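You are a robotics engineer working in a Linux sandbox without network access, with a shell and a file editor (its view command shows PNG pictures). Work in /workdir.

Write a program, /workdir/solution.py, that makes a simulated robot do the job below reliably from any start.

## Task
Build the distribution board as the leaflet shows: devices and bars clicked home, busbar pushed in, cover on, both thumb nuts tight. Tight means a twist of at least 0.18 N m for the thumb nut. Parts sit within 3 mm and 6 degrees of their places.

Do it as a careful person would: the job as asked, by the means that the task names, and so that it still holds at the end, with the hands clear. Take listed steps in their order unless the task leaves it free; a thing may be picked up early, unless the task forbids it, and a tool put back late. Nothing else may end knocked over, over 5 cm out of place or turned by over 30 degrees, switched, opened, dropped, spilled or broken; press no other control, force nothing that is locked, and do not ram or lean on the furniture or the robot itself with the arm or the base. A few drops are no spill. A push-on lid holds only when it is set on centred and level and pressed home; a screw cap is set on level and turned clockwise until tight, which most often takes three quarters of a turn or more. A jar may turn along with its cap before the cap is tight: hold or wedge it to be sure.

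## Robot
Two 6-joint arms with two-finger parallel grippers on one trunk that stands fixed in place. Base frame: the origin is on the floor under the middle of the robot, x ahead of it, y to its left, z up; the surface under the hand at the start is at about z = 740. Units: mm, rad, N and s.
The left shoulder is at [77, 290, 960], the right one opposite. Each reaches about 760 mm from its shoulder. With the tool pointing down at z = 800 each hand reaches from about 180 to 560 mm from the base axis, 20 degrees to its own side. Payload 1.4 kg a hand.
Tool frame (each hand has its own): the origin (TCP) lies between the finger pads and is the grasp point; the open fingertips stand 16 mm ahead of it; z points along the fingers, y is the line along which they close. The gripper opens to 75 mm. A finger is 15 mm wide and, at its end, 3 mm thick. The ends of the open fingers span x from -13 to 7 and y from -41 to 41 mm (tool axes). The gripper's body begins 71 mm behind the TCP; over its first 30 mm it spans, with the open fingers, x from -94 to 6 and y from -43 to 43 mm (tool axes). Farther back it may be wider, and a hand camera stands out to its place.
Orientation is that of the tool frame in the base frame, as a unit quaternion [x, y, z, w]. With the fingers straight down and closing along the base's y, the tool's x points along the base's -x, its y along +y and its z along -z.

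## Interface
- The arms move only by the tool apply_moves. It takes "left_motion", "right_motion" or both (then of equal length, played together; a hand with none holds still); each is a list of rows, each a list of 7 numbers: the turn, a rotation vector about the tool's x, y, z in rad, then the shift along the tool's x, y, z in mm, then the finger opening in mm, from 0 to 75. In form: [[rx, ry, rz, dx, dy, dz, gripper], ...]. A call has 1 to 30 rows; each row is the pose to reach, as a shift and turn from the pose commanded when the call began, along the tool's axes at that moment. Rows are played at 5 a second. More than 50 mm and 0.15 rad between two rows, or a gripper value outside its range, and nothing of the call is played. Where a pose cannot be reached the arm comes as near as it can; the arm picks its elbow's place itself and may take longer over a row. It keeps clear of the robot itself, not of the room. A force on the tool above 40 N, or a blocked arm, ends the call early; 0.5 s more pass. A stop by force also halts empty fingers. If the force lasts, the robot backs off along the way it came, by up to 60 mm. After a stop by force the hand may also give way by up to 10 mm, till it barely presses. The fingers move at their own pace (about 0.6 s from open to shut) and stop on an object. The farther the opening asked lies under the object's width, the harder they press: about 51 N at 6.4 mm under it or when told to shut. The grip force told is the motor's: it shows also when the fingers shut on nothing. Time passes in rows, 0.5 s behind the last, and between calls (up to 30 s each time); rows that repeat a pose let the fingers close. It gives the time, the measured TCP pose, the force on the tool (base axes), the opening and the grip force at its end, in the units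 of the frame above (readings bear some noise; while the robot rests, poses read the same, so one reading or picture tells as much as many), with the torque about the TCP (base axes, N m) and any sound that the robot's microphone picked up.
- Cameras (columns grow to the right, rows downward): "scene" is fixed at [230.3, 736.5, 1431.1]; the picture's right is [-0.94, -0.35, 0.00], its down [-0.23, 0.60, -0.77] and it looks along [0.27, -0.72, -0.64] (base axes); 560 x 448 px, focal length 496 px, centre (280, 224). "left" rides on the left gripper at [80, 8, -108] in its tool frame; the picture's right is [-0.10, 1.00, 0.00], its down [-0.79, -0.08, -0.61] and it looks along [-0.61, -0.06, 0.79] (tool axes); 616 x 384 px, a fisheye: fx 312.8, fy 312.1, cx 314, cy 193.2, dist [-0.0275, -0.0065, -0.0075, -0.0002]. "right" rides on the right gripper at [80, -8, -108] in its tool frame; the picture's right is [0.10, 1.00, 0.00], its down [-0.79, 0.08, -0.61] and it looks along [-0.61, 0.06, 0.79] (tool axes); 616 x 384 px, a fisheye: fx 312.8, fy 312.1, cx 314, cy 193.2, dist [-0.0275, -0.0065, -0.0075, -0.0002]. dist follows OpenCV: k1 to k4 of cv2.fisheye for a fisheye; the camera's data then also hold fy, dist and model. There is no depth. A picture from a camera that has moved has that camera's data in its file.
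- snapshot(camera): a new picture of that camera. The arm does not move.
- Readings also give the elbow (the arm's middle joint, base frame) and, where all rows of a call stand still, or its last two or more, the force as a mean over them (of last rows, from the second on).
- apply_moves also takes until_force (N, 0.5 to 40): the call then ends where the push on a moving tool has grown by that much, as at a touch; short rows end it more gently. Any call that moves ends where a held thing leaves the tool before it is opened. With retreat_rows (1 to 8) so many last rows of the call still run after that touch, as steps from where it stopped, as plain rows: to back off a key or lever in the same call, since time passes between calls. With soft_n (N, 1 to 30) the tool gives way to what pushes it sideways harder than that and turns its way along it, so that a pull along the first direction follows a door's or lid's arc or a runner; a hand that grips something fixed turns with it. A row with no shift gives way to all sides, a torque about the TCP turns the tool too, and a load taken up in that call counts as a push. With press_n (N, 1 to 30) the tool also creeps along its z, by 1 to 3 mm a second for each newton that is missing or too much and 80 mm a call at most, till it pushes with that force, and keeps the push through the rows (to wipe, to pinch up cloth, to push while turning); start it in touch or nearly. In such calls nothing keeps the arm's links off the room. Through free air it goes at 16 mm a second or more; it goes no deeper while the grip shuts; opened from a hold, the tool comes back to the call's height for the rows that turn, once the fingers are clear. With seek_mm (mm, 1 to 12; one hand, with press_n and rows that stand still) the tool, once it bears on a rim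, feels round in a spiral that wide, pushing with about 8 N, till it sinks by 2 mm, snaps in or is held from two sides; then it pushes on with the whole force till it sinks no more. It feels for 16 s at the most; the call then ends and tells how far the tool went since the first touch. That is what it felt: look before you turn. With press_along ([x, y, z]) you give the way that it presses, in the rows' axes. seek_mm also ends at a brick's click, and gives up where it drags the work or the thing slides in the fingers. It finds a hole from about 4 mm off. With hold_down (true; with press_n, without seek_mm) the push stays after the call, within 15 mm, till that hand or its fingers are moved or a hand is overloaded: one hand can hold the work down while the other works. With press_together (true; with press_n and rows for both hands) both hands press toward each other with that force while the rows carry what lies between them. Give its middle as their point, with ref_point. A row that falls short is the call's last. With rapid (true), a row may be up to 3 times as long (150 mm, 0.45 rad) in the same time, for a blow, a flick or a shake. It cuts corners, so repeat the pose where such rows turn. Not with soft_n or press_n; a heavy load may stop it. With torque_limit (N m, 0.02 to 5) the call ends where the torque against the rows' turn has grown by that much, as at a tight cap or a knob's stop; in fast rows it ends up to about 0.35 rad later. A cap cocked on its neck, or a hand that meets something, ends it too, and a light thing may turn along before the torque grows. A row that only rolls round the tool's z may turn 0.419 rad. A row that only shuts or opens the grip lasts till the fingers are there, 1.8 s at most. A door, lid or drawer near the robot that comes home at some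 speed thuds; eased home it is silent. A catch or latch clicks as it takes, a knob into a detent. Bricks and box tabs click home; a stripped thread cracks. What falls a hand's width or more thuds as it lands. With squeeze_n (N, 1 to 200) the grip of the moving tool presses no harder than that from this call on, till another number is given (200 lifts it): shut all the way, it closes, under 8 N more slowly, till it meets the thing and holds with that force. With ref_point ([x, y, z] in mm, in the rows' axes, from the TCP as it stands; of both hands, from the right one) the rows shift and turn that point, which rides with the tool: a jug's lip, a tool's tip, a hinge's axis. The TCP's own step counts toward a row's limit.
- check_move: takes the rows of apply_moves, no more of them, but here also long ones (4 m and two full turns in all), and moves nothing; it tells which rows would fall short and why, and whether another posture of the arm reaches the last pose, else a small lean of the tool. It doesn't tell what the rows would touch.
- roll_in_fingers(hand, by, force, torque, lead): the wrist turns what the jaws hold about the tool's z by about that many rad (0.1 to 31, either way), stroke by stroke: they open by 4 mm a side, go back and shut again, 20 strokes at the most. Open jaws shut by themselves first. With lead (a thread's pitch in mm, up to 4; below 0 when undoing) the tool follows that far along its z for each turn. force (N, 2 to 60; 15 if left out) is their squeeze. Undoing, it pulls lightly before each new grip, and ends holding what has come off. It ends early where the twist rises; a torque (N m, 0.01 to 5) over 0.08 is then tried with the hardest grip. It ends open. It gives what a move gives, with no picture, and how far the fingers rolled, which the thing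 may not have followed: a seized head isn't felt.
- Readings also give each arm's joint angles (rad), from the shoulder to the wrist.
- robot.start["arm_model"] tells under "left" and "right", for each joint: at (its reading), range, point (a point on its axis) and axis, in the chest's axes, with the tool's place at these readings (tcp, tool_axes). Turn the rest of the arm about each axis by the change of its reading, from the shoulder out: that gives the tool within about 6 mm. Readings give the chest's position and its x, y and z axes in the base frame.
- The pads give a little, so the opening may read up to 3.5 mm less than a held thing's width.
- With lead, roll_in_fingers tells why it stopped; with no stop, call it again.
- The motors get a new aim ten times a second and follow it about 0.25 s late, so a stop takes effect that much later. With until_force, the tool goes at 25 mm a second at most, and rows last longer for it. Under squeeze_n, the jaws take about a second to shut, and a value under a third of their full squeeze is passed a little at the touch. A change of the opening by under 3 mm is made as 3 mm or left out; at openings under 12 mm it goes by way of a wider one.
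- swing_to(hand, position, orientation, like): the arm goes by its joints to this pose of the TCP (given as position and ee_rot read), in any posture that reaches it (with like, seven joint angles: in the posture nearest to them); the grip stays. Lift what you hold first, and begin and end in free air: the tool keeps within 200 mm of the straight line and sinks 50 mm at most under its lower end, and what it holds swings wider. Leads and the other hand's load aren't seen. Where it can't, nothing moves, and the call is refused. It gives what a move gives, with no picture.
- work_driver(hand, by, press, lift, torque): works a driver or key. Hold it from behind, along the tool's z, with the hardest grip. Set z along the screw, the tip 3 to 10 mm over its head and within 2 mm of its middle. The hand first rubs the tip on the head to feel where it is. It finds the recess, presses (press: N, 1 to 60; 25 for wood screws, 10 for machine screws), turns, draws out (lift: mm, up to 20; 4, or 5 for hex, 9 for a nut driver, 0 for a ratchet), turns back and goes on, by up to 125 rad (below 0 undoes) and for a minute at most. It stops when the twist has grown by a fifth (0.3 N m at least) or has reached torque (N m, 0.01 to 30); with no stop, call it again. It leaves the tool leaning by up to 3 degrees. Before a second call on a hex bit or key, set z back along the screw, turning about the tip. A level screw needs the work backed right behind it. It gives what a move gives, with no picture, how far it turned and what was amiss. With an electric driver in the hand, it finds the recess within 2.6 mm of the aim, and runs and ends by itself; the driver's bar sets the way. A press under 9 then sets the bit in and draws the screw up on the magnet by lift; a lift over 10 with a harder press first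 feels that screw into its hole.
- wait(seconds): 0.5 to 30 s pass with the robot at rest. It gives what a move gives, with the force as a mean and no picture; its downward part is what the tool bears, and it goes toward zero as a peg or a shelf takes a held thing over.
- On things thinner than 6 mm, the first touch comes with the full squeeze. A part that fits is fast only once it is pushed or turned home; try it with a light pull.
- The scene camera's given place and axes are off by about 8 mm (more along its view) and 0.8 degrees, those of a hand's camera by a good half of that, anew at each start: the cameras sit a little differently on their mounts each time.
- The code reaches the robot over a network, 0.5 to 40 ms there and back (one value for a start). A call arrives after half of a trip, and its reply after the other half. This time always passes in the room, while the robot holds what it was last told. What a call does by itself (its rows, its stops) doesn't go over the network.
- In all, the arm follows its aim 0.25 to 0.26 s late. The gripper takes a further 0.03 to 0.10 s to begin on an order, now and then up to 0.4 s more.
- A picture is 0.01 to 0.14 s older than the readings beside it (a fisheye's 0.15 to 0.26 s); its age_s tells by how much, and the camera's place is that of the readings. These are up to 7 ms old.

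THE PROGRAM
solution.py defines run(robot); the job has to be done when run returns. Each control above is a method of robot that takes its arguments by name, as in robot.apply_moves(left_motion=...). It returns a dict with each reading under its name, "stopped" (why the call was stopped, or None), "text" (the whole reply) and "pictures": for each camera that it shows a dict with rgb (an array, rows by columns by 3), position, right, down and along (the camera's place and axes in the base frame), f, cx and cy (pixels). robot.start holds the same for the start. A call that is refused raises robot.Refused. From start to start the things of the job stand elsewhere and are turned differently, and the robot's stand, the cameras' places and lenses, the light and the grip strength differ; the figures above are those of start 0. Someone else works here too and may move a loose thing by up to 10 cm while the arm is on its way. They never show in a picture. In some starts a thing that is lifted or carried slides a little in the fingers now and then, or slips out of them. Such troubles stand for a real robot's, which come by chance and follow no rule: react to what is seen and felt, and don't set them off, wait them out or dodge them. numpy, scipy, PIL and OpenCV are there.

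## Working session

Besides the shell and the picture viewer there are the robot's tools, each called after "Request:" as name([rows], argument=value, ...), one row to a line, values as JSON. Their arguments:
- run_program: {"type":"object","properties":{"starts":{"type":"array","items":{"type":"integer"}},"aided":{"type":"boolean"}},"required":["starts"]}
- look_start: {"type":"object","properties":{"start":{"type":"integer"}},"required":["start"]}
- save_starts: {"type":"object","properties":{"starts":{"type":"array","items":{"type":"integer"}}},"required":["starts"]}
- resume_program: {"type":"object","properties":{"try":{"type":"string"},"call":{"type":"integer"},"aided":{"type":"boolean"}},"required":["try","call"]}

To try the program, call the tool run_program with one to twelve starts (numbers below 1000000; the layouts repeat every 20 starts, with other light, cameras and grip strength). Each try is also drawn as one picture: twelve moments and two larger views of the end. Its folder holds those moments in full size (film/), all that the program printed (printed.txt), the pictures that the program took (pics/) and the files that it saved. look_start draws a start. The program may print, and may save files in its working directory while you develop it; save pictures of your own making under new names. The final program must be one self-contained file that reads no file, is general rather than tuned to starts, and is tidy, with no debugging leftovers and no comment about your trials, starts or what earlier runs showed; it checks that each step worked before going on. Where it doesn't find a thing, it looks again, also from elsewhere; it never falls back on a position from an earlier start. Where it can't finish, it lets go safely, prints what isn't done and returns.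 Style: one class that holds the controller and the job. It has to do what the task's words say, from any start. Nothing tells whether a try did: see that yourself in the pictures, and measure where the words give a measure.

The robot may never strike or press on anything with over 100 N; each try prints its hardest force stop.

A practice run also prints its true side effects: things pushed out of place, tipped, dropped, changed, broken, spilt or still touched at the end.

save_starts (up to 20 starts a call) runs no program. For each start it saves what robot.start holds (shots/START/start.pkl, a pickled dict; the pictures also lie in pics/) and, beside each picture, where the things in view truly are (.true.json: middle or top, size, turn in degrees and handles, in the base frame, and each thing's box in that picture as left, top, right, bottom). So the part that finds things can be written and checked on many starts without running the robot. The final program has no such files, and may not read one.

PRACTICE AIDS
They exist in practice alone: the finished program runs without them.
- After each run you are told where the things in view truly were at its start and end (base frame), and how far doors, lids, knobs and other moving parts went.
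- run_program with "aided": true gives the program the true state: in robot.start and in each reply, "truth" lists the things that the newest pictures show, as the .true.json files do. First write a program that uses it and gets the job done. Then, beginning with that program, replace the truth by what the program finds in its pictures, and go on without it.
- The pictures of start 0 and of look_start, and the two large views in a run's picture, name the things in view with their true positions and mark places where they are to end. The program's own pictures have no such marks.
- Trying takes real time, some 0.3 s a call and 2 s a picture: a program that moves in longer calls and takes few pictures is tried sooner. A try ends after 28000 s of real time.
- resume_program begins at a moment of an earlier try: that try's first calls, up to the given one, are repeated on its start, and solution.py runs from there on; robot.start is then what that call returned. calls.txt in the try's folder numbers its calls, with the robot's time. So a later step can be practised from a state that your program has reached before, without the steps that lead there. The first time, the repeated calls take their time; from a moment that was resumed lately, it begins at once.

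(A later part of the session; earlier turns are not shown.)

```bash
cd /workdir && ls src dev runs && wc -l src/*.py dev/*.py
```

```text
dev:
base0.py
base1.py
boards.py
build.py
cam.py
e1.py
e2.py
e3.py
e4.py
fb2.py
fb3.py
fb4.py
fingfit.py
fingfit2.py
fitboard.py
hooks.py
kfit.py
kfit2.py
kfit3.py
kin.py
leaf.py
lensfit.py
lib.py
mont.py
parts0.py
parts1.py
plantest.py
t1.py
t2.py
truthpose.py
why.py

runs:
002_start0
003_start0
004_start0
005_start1
005_start2
005_start21
005_start3
005_start4
005_start9
006_start3
007_start1
007_start18
007_start19
007_start5
008_start0
008_start1
008_start2
008_start7
009_start2
010_start2
011_start10
011_start13

src:
a_geom.py
b_models.py
c_vision.py
d_arm.py
m_job.py
   170 src/a_geom.py
   123 src/b_models.py
   245 src/c_vision.py
   204 src/d_arm.py
   453 src/m_job.py
    33 dev/base0.py
    89 dev/base1.py
    21 dev/boards.py
     8 dev/build.py
    32 dev/cam.py
    26 dev/e1.py
    25 dev/e2.py
    33 dev/e3.py
    61 dev/e4.py
    12 dev/fb2.py
    40 dev/fb3.py
    22 dev/fb4.py
    54 dev/fingfit.py
    57 dev/fingfit2.py
    23 dev/fitboard.py
    14 dev/hooks.py
    54 dev/kfit.py
     6 dev/kfit2.py
    41 dev/kfit3.py
    27 dev/kin.py
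    13 dev/leaf.py
    27 dev/lensfit.py
    99 dev/lib.py
    11 dev/mont.py
    48 dev/parts0.py
    36 dev/parts1.py
    41 dev/plantest.py
     4 dev/t1.py
    12 dev/t2.py
    10 dev/truthpose.py
    18 dev/why.py
  2192 total
```

```bash
cd /workdir && grep -E "PLAN|refit|grip|local board|AT|PUSH|RELAX|PULL|SEATED|settle|click" runs/011_start13/log.txt | cut -c1-220 | head -150
```

```text
57.3 PLAN neutral bar right 12.53 w 56.00 lean 40.00 50.00 skew 0 [ 360. -180.  740.]
66.4 refit neutral bar 0.67 133.50 [-4.1   5.05  0.09] 0.48
67.6 settle [ 2.05 -1.68 -0.05] [ 0.   -0.31 -0.25]
68.3 settle [-2.79 -0.14 -2.99] [ 0.45 -0.22  0.17]
69.1 settle [-1.32  1.13 -2.06] [0.1  0.2  0.47]
69.8 settle [-0.04  0.61 -1.06] [-0.02  0.23  0.35]
70.8 settle [ 1.23 -0.86  4.87] [-0.51  0.02 -0.79]
71.5 settle [ 2.13 -0.88  4.48] [-0.59  0.24 -0.3 ]
72.2 settle [ 2.32 -0.37  4.38] [-0.62  0.12 -0.22]
80.8 grip 0.56 82.50 [ 0.57 -0.07 -0.76 -0.09 -0.48  0.29]
81.6 settle [-0.37  1.43  0.05] [ 0.69  0.   -0.01]
85.4 PLAN neutral bar left 2.32 w 14.00 lean 30.00 30.00 skew 0 seat
93.9 refit neutral bar 0.77 137.00 [ 1.   -1.93  0.56] 0.97
94.9 settle [ 2.53 -0.09  1.05] [ 0.33 -0.24 -0.18]
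95.6 settle [ 1.34 -0.08 -0.02] [-0.15 -0.23  0.02]
96.6 settle [-0.17  0.72 -0.51] [-0.36 -0.05  0.06]
103.2 grip 0.78 61.00 [-1.9   0.22  0.28 -0.12 -0.47  0.03]
103.2 local board 0.67 665.00 [-0.24 -0.38  1.98 -0.77  0.06 -0.08]
104.2 settle [ 0.08  1.68 -2.75] [ 0.37 -0.05  0.07]
104.9 settle [-0.79  0.98 -2.53] [ 0.02 -0.05 -0.  ]
105.7 settle [-1.42  1.27 -1.96] [ 0.37 -0.05  0.07]
106.4 settle [-0.46 -0.39 -0.33] [ 0.1   0.03 -0.02]
107.1 settle [-0.4  -0.39 -0.12] [-0.06  0.03  0.02]
108.0 AT [-0.68 -2.77  5.61 -0.54  0.05  0.07]
109.0 PUSH 4 [ 0.01 -2.46  3.79 -0.46 -0.38  0.05]
110.1 PUSH 9 [ 1.68 -1.74  2.1  -0.63 -0.72  0.01]
111.0 PUSH 14 [ 1.58 -1.06  0.97 -0.38 -0.97  0.03]
112.0 PUSH 20 [ 2.44 -0.01 -0.76 -0.25 -1.3  -0.09]
113.4 PUSH 26 [-3.92  1.72  5.09  0.44  1.63 -0.29]
116.4 PUSH 32 [-1.    0.91  4.16  0.31  0.87  0.84]
117.3 RELAX [ 1.82 -0.84  2.74 -0.38 -2.13  0.03]
118.3 PULL [-2.83 -6.54 10.93 -1.74 -0.74 -0.43]
123.3 SEATED neutral bar 0.82 [-0.11 -0.33  0.7   0.18  0.06 -0.29]
123.3 PLAN earth bar left 20.70 w 21.50 lean 15.00 15.00 skew 0 [366.91 491.77 747.  ]
129.6 refit earth bar 0.59 134.00 [4.73 7.2  0.54] 1.21
130.8 settle [1.13 0.84 6.05] [-0.44 -0.24 -0.27]
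131.6 settle [ 0.97 -0.43  1.83] [-0.05 -0.47  0.15]
132.6 settle [-0.83 -0.42  3.89] [-0.05 -0.35  0.15]
133.3 settle [-0.  -0.5  0.9] [-0.04 -0.35  0.26]
140.3 grip 0.59 64.50 [-0.11 -0.01  1.39 -0.04  0.14 -0.35]
141.3 settle [-0.33  0.22  2.36] [ 0.03  0.15 -0.12]
145.2 PLAN earth bar left 12.10 w 56.00 lean 40.00 50.00 skew 0 [ 360. -180.  740.]
150.5 refit earth bar 0.47 122.00 [-3.03 -1.24  0.52] 0.12
151.5 settle [-0.23  1.99  4.68] [ 0.7  -0.12  0.33]
152.2 settle [0.01 0.3  0.64] [ 0.23 -0.05  0.28]
153.2 settle [-2.01  3.78  7.04] [ 0.54  0.04 -0.02]
153.9 settle [-1.09  3.96  7.06] [ 0.57  0.11 -0.39]
154.6 settle [-1.19  3.57  6.35] [ 0.48  0.11 -0.15]
167.1 grip 0.64 96.00 [-1.63  0.07  0.73  0.21 -0.75 -0.5 ]
167.9 settle [-1.52  0.27  0.17] [ 0.73 -0.31  0.25]
172.2 PLAN earth bar right 2.15 w 14.00 lean 20.00 20.00 skew 0 seat
180.2 refit earth bar 0.75 102.00 [-1.27  2.85  0.  ] 0.67
181.1 settle [ 2.96 -4.43  0.8 ] [-0.01  0.11 -0.18]
181.9 settle [ 0.16 -1.19 -2.  ] [ 0.12  0.12 -0.28]
182.8 settle [ 0.58 -0.81  0.09] [ 0.12 -0.12 -0.27]
191.1 grip 0.65 54.00 [ 0.41 -0.1   0.24 -0.05 -0.02  0.05]
191.1 local board 0.67 591.50 [-1.61 -1.32  1.33  0.28  0.06  0.25]
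192.0 settle [ 2.12 -2.1  -2.44] [-0.46 -0.23  0.09]
192.8 settle [ 0.33 -0.47 -4.52] [0.18 0.09 0.06]
193.6 settle [-1.66 -1.53 -2.24] [-0.4  -0.14 -0.  ]
194.3 settle [ 0.7  -0.49  1.17] [0.1  0.01 0.08]
195.1 settle [-0.95  0.72 -1.53] [-0.07  0.    0.03]
195.8 settle [-0.95  0.62 -1.43] [-0.07  0.    0.03]
196.5 settle [-0.15  0.31  0.17] [-0.07  0.    0.02]
197.5 AT [-1.22  0.92  5.97  0.18  0.09  0.06]
198.4 PUSH 4 [ 1.94 -0.04  0.44  0.06 -0.63 -0.16]
199.3 PUSH 9 [ 3.28 -0.52 -0.99  0.12 -1.04 -0.26]
200.2 PUSH 14 [ 4.34 -1.33 -2.29 -0.18 -1.21 -0.13]
201.2 PUSH 20 [ 4.03 -3.44 -4.21 -0.5  -1.52 -0.08]
202.6 PUSH 26 [-0.06 -0.37  0.95 -0.03  1.07 -0.22]
205.5 PUSH 32 [ 0.93 -0.16  1.12  0.87 -0.89 -0.55]
206.2 RELAX [ 1.31  0.03  0.77  0.22 -1.68 -0.53]
207.1 PULL [-3.43  3.14 11.85  0.73 -0.16  0.05]
212.2 SEATED earth bar 0.71 [-0.15  0.64  0.35  0.21 -0.24 -0.54]
212.2 PLAN main switch right 1.62 w 44.60 lean 30.00 60.00 skew 0 seat
216.3 refit main switch 0.74 177.00 [-2.33  8.99  0.86] 2.07
217.5 settle [ 2.01 -1.44  2.03] [-0.07 -1.16 -0.02]
218.2 settle [1.46 0.51 2.04] [-0.52 -0.31  0.3 ]
219.2 settle [ 3.12 -0.08  1.33] [-0.5  -0.41  0.15]
219.9 settle [1.65 1.16 0.29] [-0.01 -0.06  0.06]
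220.6 settle [-0.84  0.28 -1.13] [0.15 0.14 0.13]
231.3 grip 0.68 118.50 [ 0.09 -0.1  -0.06 -0.04 -0.8   0.  ]
231.3 local board 0.60 222.00 [-1.18 -1.01  1.9   0.19 -0.01 -0.06]
232.2 settle [-0.3  -8.44 -6.17] [-0.78 -1.92 -1.04]
232.9 settle [ 1.22 -2.39 -2.72] [ 0.13 -0.7  -0.26]
233.6 settle [-0.91 -0.86 -2.3 ] [-0.07 -0.48  0.04]
234.4 settle [-0.19 -0.42 -3.17] [ 0.14 -0.06 -0.07]
235.1 settle [-0.37 -0.89 -2.55] [-0.42 -0.03 -0.22]
235.8 settle [-0.79  0.77 -1.44] [-0.02  0.13  0.3 ]
236.6 settle [-1.85  0.19 -2.25] [-0.28 -0.05  0.17]
237.5 AT [-0.45 -1.29  6.15 -0.21  0.01  0.13]
238.4 PUSH 4 [ 0.84 -0.7   0.61 -0.34 -0.45 -0.26]
239.7 PUSH 9 [ 1.7  -1.39 -1.91 -0.53 -0.7  -0.43]
240.8 PUSH 14 [ 3.76 -2.54 -3.8  -0.97 -1.06 -0.55]
242.4 PUSH 20 [ 0.35 -0.33 -0.27 -0.28 -0.17 -0.3 ]
245.6 PUSH 26 [-0.35 -0.17 -0.52  0.07  0.69 -0.5 ]
249.0 PUSH 32 [-1.07  0.56 -1.49  0.67  1.29 -0.57]
249.8 RELAX [ 0.93 -0.34 -0.95 -0.04 -0.92 -0.53]
250.9 PULL [ 1.41  1.54  1.05 -0.05 -1.09 -0.25]
256.2 SEATED main switch 0.51 [ 0.75  0.27  0.57 -0.    0.03 -0.44]
256.2 PLAN earth leakage breaker left 8.08 w 44.60 lean 15.00 15.00 skew 0 [260.56 -27.92 757.7 ]
265.0 refit earth leakage breaker 0.65 216.50 [1.06 9.81 3.73] 2.65
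266.2 settle [1.87 4.73 7.9 ] [ 0.6  -0.31 -0.35]
267.0 settle [1.05 1.57 3.04] [ 0.32 -0.11 -0.24]
267.8 settle [-0.99 -0.28 -0.22] [-0.02  0.    0.22]
268.7 settle [ 1.65 -1.15  2.11] [ 0.23 -0.35  0.02]
269.4 settle [ 0.79  0.09 -0.12] [-0.07 -0.16  0.06]
279.8 grip 0.66 215.50 [ 0.68 -0.19  1.5  -0.16  0.87 -0.65]
280.8 settle [ 2.05  5.55 -0.12] [-0.06 -0.35  0.44]
281.5 settle [2.3  1.81 1.03] [-0.07 -0.14  0.3 ]
282.2 settle [-0.1  -0.07 -0.64] [0.26 0.1  0.11]
285.9 PLAN earth leakage breaker right 1.60 w 44.60 lean 45.00 45.00 skew 0 seat
293.6 refit earth leakage breaker 0.77 231.50 [-1.42  3.68  0.35] 0.10
294.9 settle [ 3.11 -1.97  3.21] [-0.01  0.09 -0.26]
295.6 settle [ 0.71 -0.34  1.71] [ 0.14  0.13 -0.2 ]
296.5 settle [-0.88 -1.36  3.62] [ 0.04  0.07 -0.36]
297.3 settle [-0.88  0.04  1.52] [ 0.15  0.1  -0.2 ]
298.0 settle [ 0.12  0.72 -0.07] [0.06 0.1  0.03]
309.9 grip 0.59 126.50 [-0.16 -0.02  0.07 -0.09  0.27  0.09]
309.9 local board 0.58 273.00 [-2.52 -1.    1.15  0.12  0.26 -0.02]
310.8 settle [-2.14 -8.52 -3.41] [-0.81 -0.99  0.1 ]
311.5 settle [-0.78 -2.72 -5.11] [-0.25 -0.31 -0.21]
312.3 settle [-1.39 -3.72 -2.41] [-0.59 -0.41  0.01]
313.0 settle [-1.98 -0.4  -1.48] [-0.39 -0.21  0.11]
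313.7 settle [-1.43 -0.2  -0.43] [-0.27 -0.39 -0.03]
314.5 settle [-1.22 -0.6  -1.83] [-0.27 -0.39 -0.03]
315.2 settle [-1.37 -0.5  -0.73] [-0.33 -0.39 -0.18]
316.2 AT [ 0.08 -0.79  4.53 -0.15 -0.06 -0.16]
317.1 PUSH 4 [ 1.37 -0.5   1.72 -0.08 -0.14 -0.19]
318.3 PUSH 9 [ 1.99 -1.97 -0.69 -0.12 -0.24 -0.09]
319.2 PUSH 14 [ 3.15 -2.35 -1.96 -0.06 -0.57 -0.37]
320.4 PUSH 20 [ 4.73 -4.14 -4.59 -0.52 -0.82 -0.45]
322.0 PUSH 26 [ 1.12 -0.97  0.52 -0.07  0.29 -0.37]
325.0 PUSH 32 [-0.01 -0.66 -0.32  0.3   1.07 -0.51]
325.7 RELAX [ 0.82 -1.03 -0.19 -0.11 -0.17 -0.27]
326.6 PULL [ 0.65 -0.43  1.27 -0.27 -0.39 -0.03]
332.1 SEATED earth leakage breaker 0.53 [ 0.78  0.24  0.94  0.15  0.24 -0.54]
332.1 PLAN yellow breaker left 7.47 w 17.60 lean 30.00 30.00 skew 0 [340.  460.8 740. ]
340.0 refit yellow breaker 0.57 149.50 [5.14 4.49 1.67] 3.17
341.2 settle [2.93 6.58 6.54] [-0.45 -0.81 -0.33]
342.0 settle [0.7  4.62 3.08] [-0.3  -0.46 -0.25]
342.7 settle [0.47 1.33 0.82] [-0.06  0.01  0.16]
343.6 settle [-1.46  1.04  1.22] [0.17 0.35 0.1 ]
344.4 settle [1.42 0.4  1.46] [0.08 0.11 0.24]
345.1 settle [ 1.22  0.41 -0.02] [-0.14 -0.01 -0.17]
353.2 grip 0.58 72.50 [-0.25  0.18  2.38 -0.04 -0.52  0.04]
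354.2 settle [1.99 3.87 4.93] [-0.51 -0.64  0.41]
354.9 settle [-0.47  2.2   2.1 ] [0.13 0.07 0.19]
355.6 settle [-1.57  1.03 -0.43] [-0.02  0.46 -0.04]
359.6 PLAN yellow breaker left 1.05 w 44.60 lean 20.00 20.00 skew 0 seat
```

```bash
cd /workdir && cat src/a_geom.py src/b_models.py
```

```text
import functools
import itertools
from types import SimpleNamespace as Record

import cv2
import numpy as np
from scipy import ndimage
from scipy.spatial.transform import Rotation

# ---------------------------------------------------------------- poses (4 x 4, mm)

X, Y, Z = np.eye(3)


def turn(axis, degrees):
    """Pose that turns about an axis through the origin."""
    return twist(np.r_[0, 0, 0, np.radians(degrees) * np.asarray(axis, float)])


def shift(x=0.0, y=0.0, z=0.0):
    pose = np.eye(4)
    pose[:3, 3] = x, y, z
    return pose


def twist(step):
    """Pose from a shift followed by a rotation vector."""
    pose = shift(*step[:3])
    pose[:3, :3] = cv2.Rodrigues(np.array(step[3:], float))[0]
    return pose


def untwist(pose):
    return np.concatenate([pose[..., :3, 3], Rotation.from_matrix(pose[..., :3, :3]).as_rotvec()], -1)


def frame(axes, origin):
    pose = shift(*origin)
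    pose[:3, :3] = Rotation.from_matrix(axes).as_matrix()
    return pose


def inverse(pose):
    return np.linalg.inv(pose)


def carry(pose, points):
    return np.asarray(points, float) @ pose[:3, :3].T + pose[:3, 3]


def apart(one, other):
    """Distance in mm and angle in degrees between two poses."""
    cosine = (np.trace(one[:3, :3].T @ other[:3, :3]) - 1) / 2
    return np.linalg.norm(one[:3, 3] - other[:3, 3]), np.degrees(np.arccos(np.clip(cosine, -1, 1)))


def dot(one, other):
    return (one * other).sum(-1)


def unit(vectors):
    return vectors / (np.linalg.norm(vectors, axis=-1, keepdims=True) + 1e-12)


# ---------------------------------------------------------------- fisheye lens


def lens_of(picture):
    return Record(focal=np.array([picture["f"], picture["fy"]]), centre=np.array([picture["cx"], picture["cy"]]),
                  dist=np.array(picture["dist"]), size=picture["rgb"].shape[1::-1])


def bend(lens, angle):
    square = angle * angle
    k = lens.dist
    return 1 + square * (k[0] + square * (k[1] + square * (k[2] + square * k[3])))


def project(lens, points):
    """Pixels of points that are given in the camera's frame."""
    radius = np.hypot(points[..., 0], points[..., 1]) + 1e-9
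    angle = np.minimum(np.arctan2(radius, points[..., 2]), 1.35)
    return points[..., :2] * (angle * bend(lens, angle) / radius)[..., None] * lens.focal + lens.centre - 0.5


def rays(lens, pixels):
    """Directions in the camera's frame of pixels."""
    flat = (np.asarray(pixels, float) + 0.5 - lens.centre) / lens.focal
    radius = np.linalg.norm(flat, axis=-1) + 1e-9
    angle = radius
    for _ in range(6):
        angle = np.minimum(radius / bend(lens, angle), 1.35)
    return np.concatenate([flat * (np.sin(angle) / radius)[..., None], np.cos(angle)[..., None]], -1)


# ---------------------------------------------------------------- shapes made of painted boxes


def box(paint, x, y, z, pose=None):
    """A box from its ranges; a single number stands for a range around zero."""
    ranges = np.array([r if np.iterable(r) else (-r, r) for r in (x, y, z)], float)
    middle = (np.eye(4) if pose is None else pose) @ shift(*ranges.mean(1))
    return [(paint, middle, np.abs(ranges[:, 1] - ranges[:, 0]) / 2)]


def prism(paint, sides, radius, z, pose=None):
    """A regular prism along z with the given corner radius, as crossed boxes."""
    pose = np.eye(4) if pose is None else pose
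    half = np.pi / sides
    return [piece for k in range(sides // 2) for piece in
            box(paint, radius * np.cos(half), radius * np.sin(half), z, pose @ turn(Z, 360 * k / sides))]


def shape(pieces, spacing=2.0):
    """Collects boxes and samples the creases and paint borders of their union."""
    form = Record(paint=np.array([PAINTS.index(p[0]) for p in pieces]), half=np.array([p[2] for p in pieces]),
                  centre=np.array([p[1][:3, 3] for p in pieces]), axes=np.array([p[1][:3, :3] for p in pieces]))
    samples = []
    for index, (_, pose, half) in enumerate(pieces):
        for along, one, other in itertools.product(range(3), (-1, 1), (-1, 1)):
            if half[along] < 0.6:
                continue
            count = max(1, int(2 * half[along] / spacing))
            a, b = (along + 1) % 3, (along + 2) % 3
            corner = pose[:3, 3] + one * half[a] * pose[:3, a] + other * half[b] * pose[:3, b]
            for step in ((np.arange(count) + 0.5) / count * 2 - 1) * half[along]:
                samples.append([corner + step * pose[:3, along], pose[:3, along], one * pose[:3, a],
                                other * pose[:3, b], [index, a * 2 + (one > 0), b * 2 + (other > 0)]])
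    samples = np.array(samples)
    point, _, a, b = samples[:, :4].transpose(1, 0, 2)
    inner, side_a, side_b, outer = (paint_at(form, point + 0.02 * (i * a + j * b))
                                    for i, j in ((-1, -1), (1, -1), (-1, 1), (1, 1)))
    flat = (outer < 0) & (((side_a == inner) & (side_b < 0)) | ((side_b == inner) & (side_a < 0)))
    buried = (side_a >= 0) & (side_b >= 0) & (outer >= 0)
    samples = samples[~flat & ~buried]
    _, first = np.unique(np.round(samples[:, 0] / 0.7), axis=0, return_index=True)
    form.points, form.tangents, form.source = samples[first, 0], samples[first, 1], samples[first, 4].astype(int)
    corners = np.array(list(itertools.product((-1, 1), repeat=3)))
    form.corners = (np.einsum("bij,bkj->bki", form.axes, corners * form.half[:, None]) + form.centre[:, None])
    form.low, form.high = form.corners.min((0, 1)), form.corners.max((0, 1))
    form.solid = form.half.min(1) > 0.3
    return form


def gaps(form, points):
    """Signed distances of points (rows) to each box (columns)."""
    local = np.abs(points @ form.axes.T - (form.centre[:, None] @ form.axes).T) - form.half.T[:, None]
    return np.sqrt((np.maximum(local, 0) ** 2).sum(0)) + np.minimum(local.max(0), 0)


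def paint_at(form, points):
    inside = gaps(form, points) < 0
    last = inside.shape[1] - 1 - inside[:, ::-1].argmax(1)
    return np.where(inside.any(1), form.paint[last], -1)


def cast(form, pose, directions):
    """Range, paint and normal where rays from the origin first meet a shape at a pose."""
    axes = (pose[:3, :3] @ form.axes).astype(np.float32)
    start = -np.einsum("bi,bij->jb", carry(pose, form.centre), axes).astype(np.float32)[:, None]
    slope = directions.astype(np.float32) @ axes.transpose(2, 1, 0)
    slope[np.abs(slope) < 1e-7] = 1e-7
    middle, reach = -start / slope, form.half.T.astype(np.float32)[:, None] / np.abs(slope)
    entry = middle - reach
    near = entry.max(0)
    near[(near > (middle + reach).min(0)) | (near < 0)] = np.inf
    rows, hit = np.arange(len(directions)), near.argmin(1)
    face = entry[:, rows, hit].argmax(0)
    normal = -np.sign(slope[face, rows, hit])[:, None] * axes[hit, :, face]
    return near[rows, hit], form.paint[hit], normal
# ---------------------------------------------------------------- the board and its parts
# Board frame: x along the rail to the right, y away from the robot, z up from the plate. Parts have the same axes.

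COLOURS = {
    "table": (185, 135, 90), "plate": (170, 173, 172), "steel": (190, 190, 190), "slate": (75, 75, 76),
    "grey": (135, 135, 136), "black": (48, 47, 46), "white": (225, 220, 208), "red": (190, 42, 38),
    "blue": (48, 85, 175), "green": (45, 135, 60), "yellow": (215, 175, 40), "orange": (235, 120, 35),
    "brown": (120, 68, 42), "brass": (195, 150, 60), "copper": (190, 105, 55),
}
PAINTS = list(COLOURS)
TABLE_TOP = 740.0
PLATE = 8.0


def rim(paint, x, y, z, wall):
    """Four walls around an opening, from their outer ranges."""
    return (box(paint, x, (y[0], y[0] + wall), z) + box(paint, x, (y[1] - wall, y[1]), z)
            + box(paint, (x[0], x[0] + wall), y, z) + box(paint, (x[1] - wall, x[1]), y, z))


def board_pieces():
    pieces = box("plate", 150, 85, (-PLATE, 0)) + box("steel", (-104.5, 118), 17.3, (0, 7))
    pieces += box("slate", (-114, -104.5), 25.5, (0, 35))
    for x in range(-90, 100, 25):
        pieces += box("slate", (x - 7, x + 7), 3, (6.9, 7.1))
    for x in (-29, 55):
        pieces += box("slate", (x - 6, x + 6), (-78, -40), (0, 20))
    for side in (-1, 1):
        pieces += rim("black", sorted((24 * side, 86.5 * side)), (53.8, 74.2), (0, 3.5), 2.8)
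        pieces += prism("steel", 6, 7.5, (0, 49), shift(133 * side) @ turn(Z, 30))
        pieces += box("steel", 2.4, 2.4, (49, 63), shift(133 * side))
    return pieces


BOARD = shape(board_pieces())
TABLE = shape(box("table", (100, 1000), 900, (TABLE_TOP - 50, TABLE_TOP)), spacing=500)
TRUNK = shape(box("grey", 120, 130, (0, 1100)) + box("grey", (-60, 115), 350, (850, 1000)), spacing=500)


def rail_body(paint, half_width, half_length=38, height=46):
    """A housing with the notch that takes the rail."""
    return (box(paint, half_width, half_length, (5, height)) + box(paint, half_width, (-half_length, -18), (0, 5))
            + box(paint, half_width, (18, half_length), (0, 5)))


def device_pieces(half_width, nose, lever):
    half_lever = half_width - 3.4
    return (rail_body("white", half_width) + CLIP + box(nose, half_width - 0.3, 22.3, (46, 68))
            + box("black", half_lever - 0.6, (-15, 1), (67.9, 68.2)) + box(lever, half_lever, (-15.6, -9.3), (68, 75))
            + box("white", half_width - 1.2, (10.5, 19.8), (67.9, 68.2)))


def hold(axis, width, x=(0,), y=(0,), z=(0,)):
    """A way to take a part: the line along which the fingers close, the width there, and places for the pads."""
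    return axis, width, list(itertools.product(x, y, z))


def kind(name, pieces, marks, holds, stances, twins=1):
    """A sort of part. Marks are the paints that give it away, stances are the ways it can rest on the table,
    and twins is its symmetry about z."""
    form = shape(pieces)
    return Record(name=name, grips=None, pieces=pieces, form=form, marks=marks, holds=holds, middle=(form.low + form.high) / 2,
                  stances=[shift(z=-carry(stance, form.corners)[..., 2].min()) @ stance for stance in stances],
                  twins=[turn(Z, 360 * k / twins) for k in range(twins)])


def housing_holds(half_width):
    return [hold(X, 2 * half_width, y=(-24, 0, 24), z=(34,)), hold(Z, 46, np.array([-4, 0, 4]) * (half_width // 8), (-33, 33), (23,))]


def device(name, half_width, nose, lever, marks, extra=()):
    holds = [hold(Y, 44.6, x=np.arange(-6.0, 6.1, 3) * (half_width // 8), z=(59.5,)), hold(X, 2 * half_width, z=(56,))]
    return kind(name, device_pieces(half_width, nose, lever) + list(extra), marks, holds + housing_holds(half_width), ON_RAIL)


def breaker(colour):
    return device(colour + " breaker", 8.8, colour, "grey" if colour == "black" else "black", [colour])


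def terminal_bar(name, colour):
    return kind(name, box(colour, 28, 7, (0, 15.5)) + box("brass", 25, 3.4, (15.5, 21.5)), [colour],
                [hold(X, 56, y=(-5, -2.5, 0, 2.5, 5), z=(8, 12, 16)), hold(Z, 21.5, (-12, 0, 12), (-5, -3, 3, 5), (10.7,)),
                 hold(Y, 14, z=(11, 15))], [UPRIGHT, turn(X, 90)], twins=2)


UPRIGHT = np.eye(4)
ON_RAIL = [UPRIGHT, turn(Y, -90), turn(Y, 90)]
CLIP = box("yellow", 5, (-39.6, -38), (0, 3))

MAIN_SWITCH = device("main switch", 17.7, "red", "red", ["red"])
LEAKAGE_BREAKER = device("earth leakage breaker", 17.7, "white", "blue", ["white"],
                         box("orange", (5, 14), (3, 9), (68, 70.3)))
YELLOW, BLUE, GREEN, BLACK = (breaker(colour) for colour in ("yellow", "blue", "green", "black"))
NEUTRAL_BAR, EARTH_BAR = terminal_bar("neutral bar", "blue"), terminal_bar("earth bar", "green")
SOCKET = kind("arrester socket", rail_body("white", 8.8) + CLIP
              + [piece for side in (-1, 1) for piece in box("grey", 8.8, sorted((17.8 * side, 22 * side)), (46, 62))
                 + box("grey", sorted((7 * side, 8.8 * side)), 17.8, (46, 54.5))],
              ["white"], [hold(Y, 44, x=(-6, -3, 0, 3, 6), z=(57, 59))] + housing_holds(8.8), ON_RAIL)
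END_STOP = kind("end stop", rail_body("brown", 4.9, 26, 34), ["brown"],
                [hold(Y, 52, x=(-8, -5, -2, 0, 2, 5, 8), z=(17, 25)), hold(Z, 29, (5, 7), z=(19.5,)), hold(X, 9.8, z=(22,))],
                ON_RAIL[:2], twins=2)
CARTRIDGE = kind("arrester cartridge", box("orange", 6.3, 17, (0, 32)) + box("green", 3.5, 7, (31.9, 32.2)), ["orange"],
                 [hold(Y, 34, x=(-6, -3, 0, 3, 6), z=(16, 26, 29)), hold(Z, 32, x=(-5, -3, 3, 5), z=(16,)), hold(X, 12.6, z=(20, 24))],
                 ON_RAIL[:2], twins=2)
BUSBAR = kind("busbar", box("grey", 63, 5, (0, 14)) + box("grey", 8, (-24, -5), (0, 14))
              + [piece for x in range(-54, 55, 18) for piece in box("copper", (x - 3, x + 3), (5, 16), (6, 8))],
              ["grey"], [hold(X, 16, y=(-16, -19), z=(9, 11, 13)), hold(Y, 29, y=(-9.5,), z=(17,))], [UPRIGHT])
COVER = kind("cover", [piece for side in (-1, 1) for piece in box("white", 147, sorted((23.5 * side, 58 * side)), (0, 2.5))
                       + box("white", sorted((105 * side, 147 * side)), 23.5, (0, 2.5))
                       + box("slate", 23, sorted((42.5 * side, 53.5 * side)), (2.5, 22.5))
                       + box("yellow", sorted((28 * side, 143 * side)), (-55, -45), (2.4, 2.6))],
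             ["white"], [hold(Y, 11, y=(-48, 48), z=(14,)), hold(X, 46, y=(-48, 48), z=(14,))], [UPRIGHT])
NUT = kind("thumb nut", prism("black", 12, 13.1, (1.5, 12.5)) + prism("black", 6, 6, (0, 1.5)), ["black"],
           [hold(turn(Z, angle)[:3, 1], 25.3, z=(9.5, 11.5)) for angle in range(0, 180, 30)], [UPRIGHT], twins=12)

# The leaflet's steps: each part with its seat on the board.
RAIL_LEVEL = 2.0
LEAFLET = [(NEUTRAL_BAR, shift(-55.2, 64)), (EARTH_BAR, shift(55.2, 64)),
           (MAIN_SWITCH, shift(-86.5, 0, RAIL_LEVEL)), (LEAKAGE_BREAKER, shift(-50.5, 0, RAIL_LEVEL)),
           *((sort, shift(-23.5 + 18 * k, 0, RAIL_LEVEL)) for k, sort in enumerate((YELLOW, BLUE, GREEN, BLUE, BLACK, GREEN))),
           (SOCKET, shift(84.5, 0, RAIL_LEVEL)), (END_STOP, shift(98.5, 0, RAIL_LEVEL)),
           (CARTRIDGE, shift(84.5, 0, RAIL_LEVEL + 46)), (BUSBAR, shift(12.5, -43, 20)), (COVER, shift(z=49)),
           (NUT, shift(-133, 0, 51.5)), (NUT, shift(133, 0, 51.5))]
```

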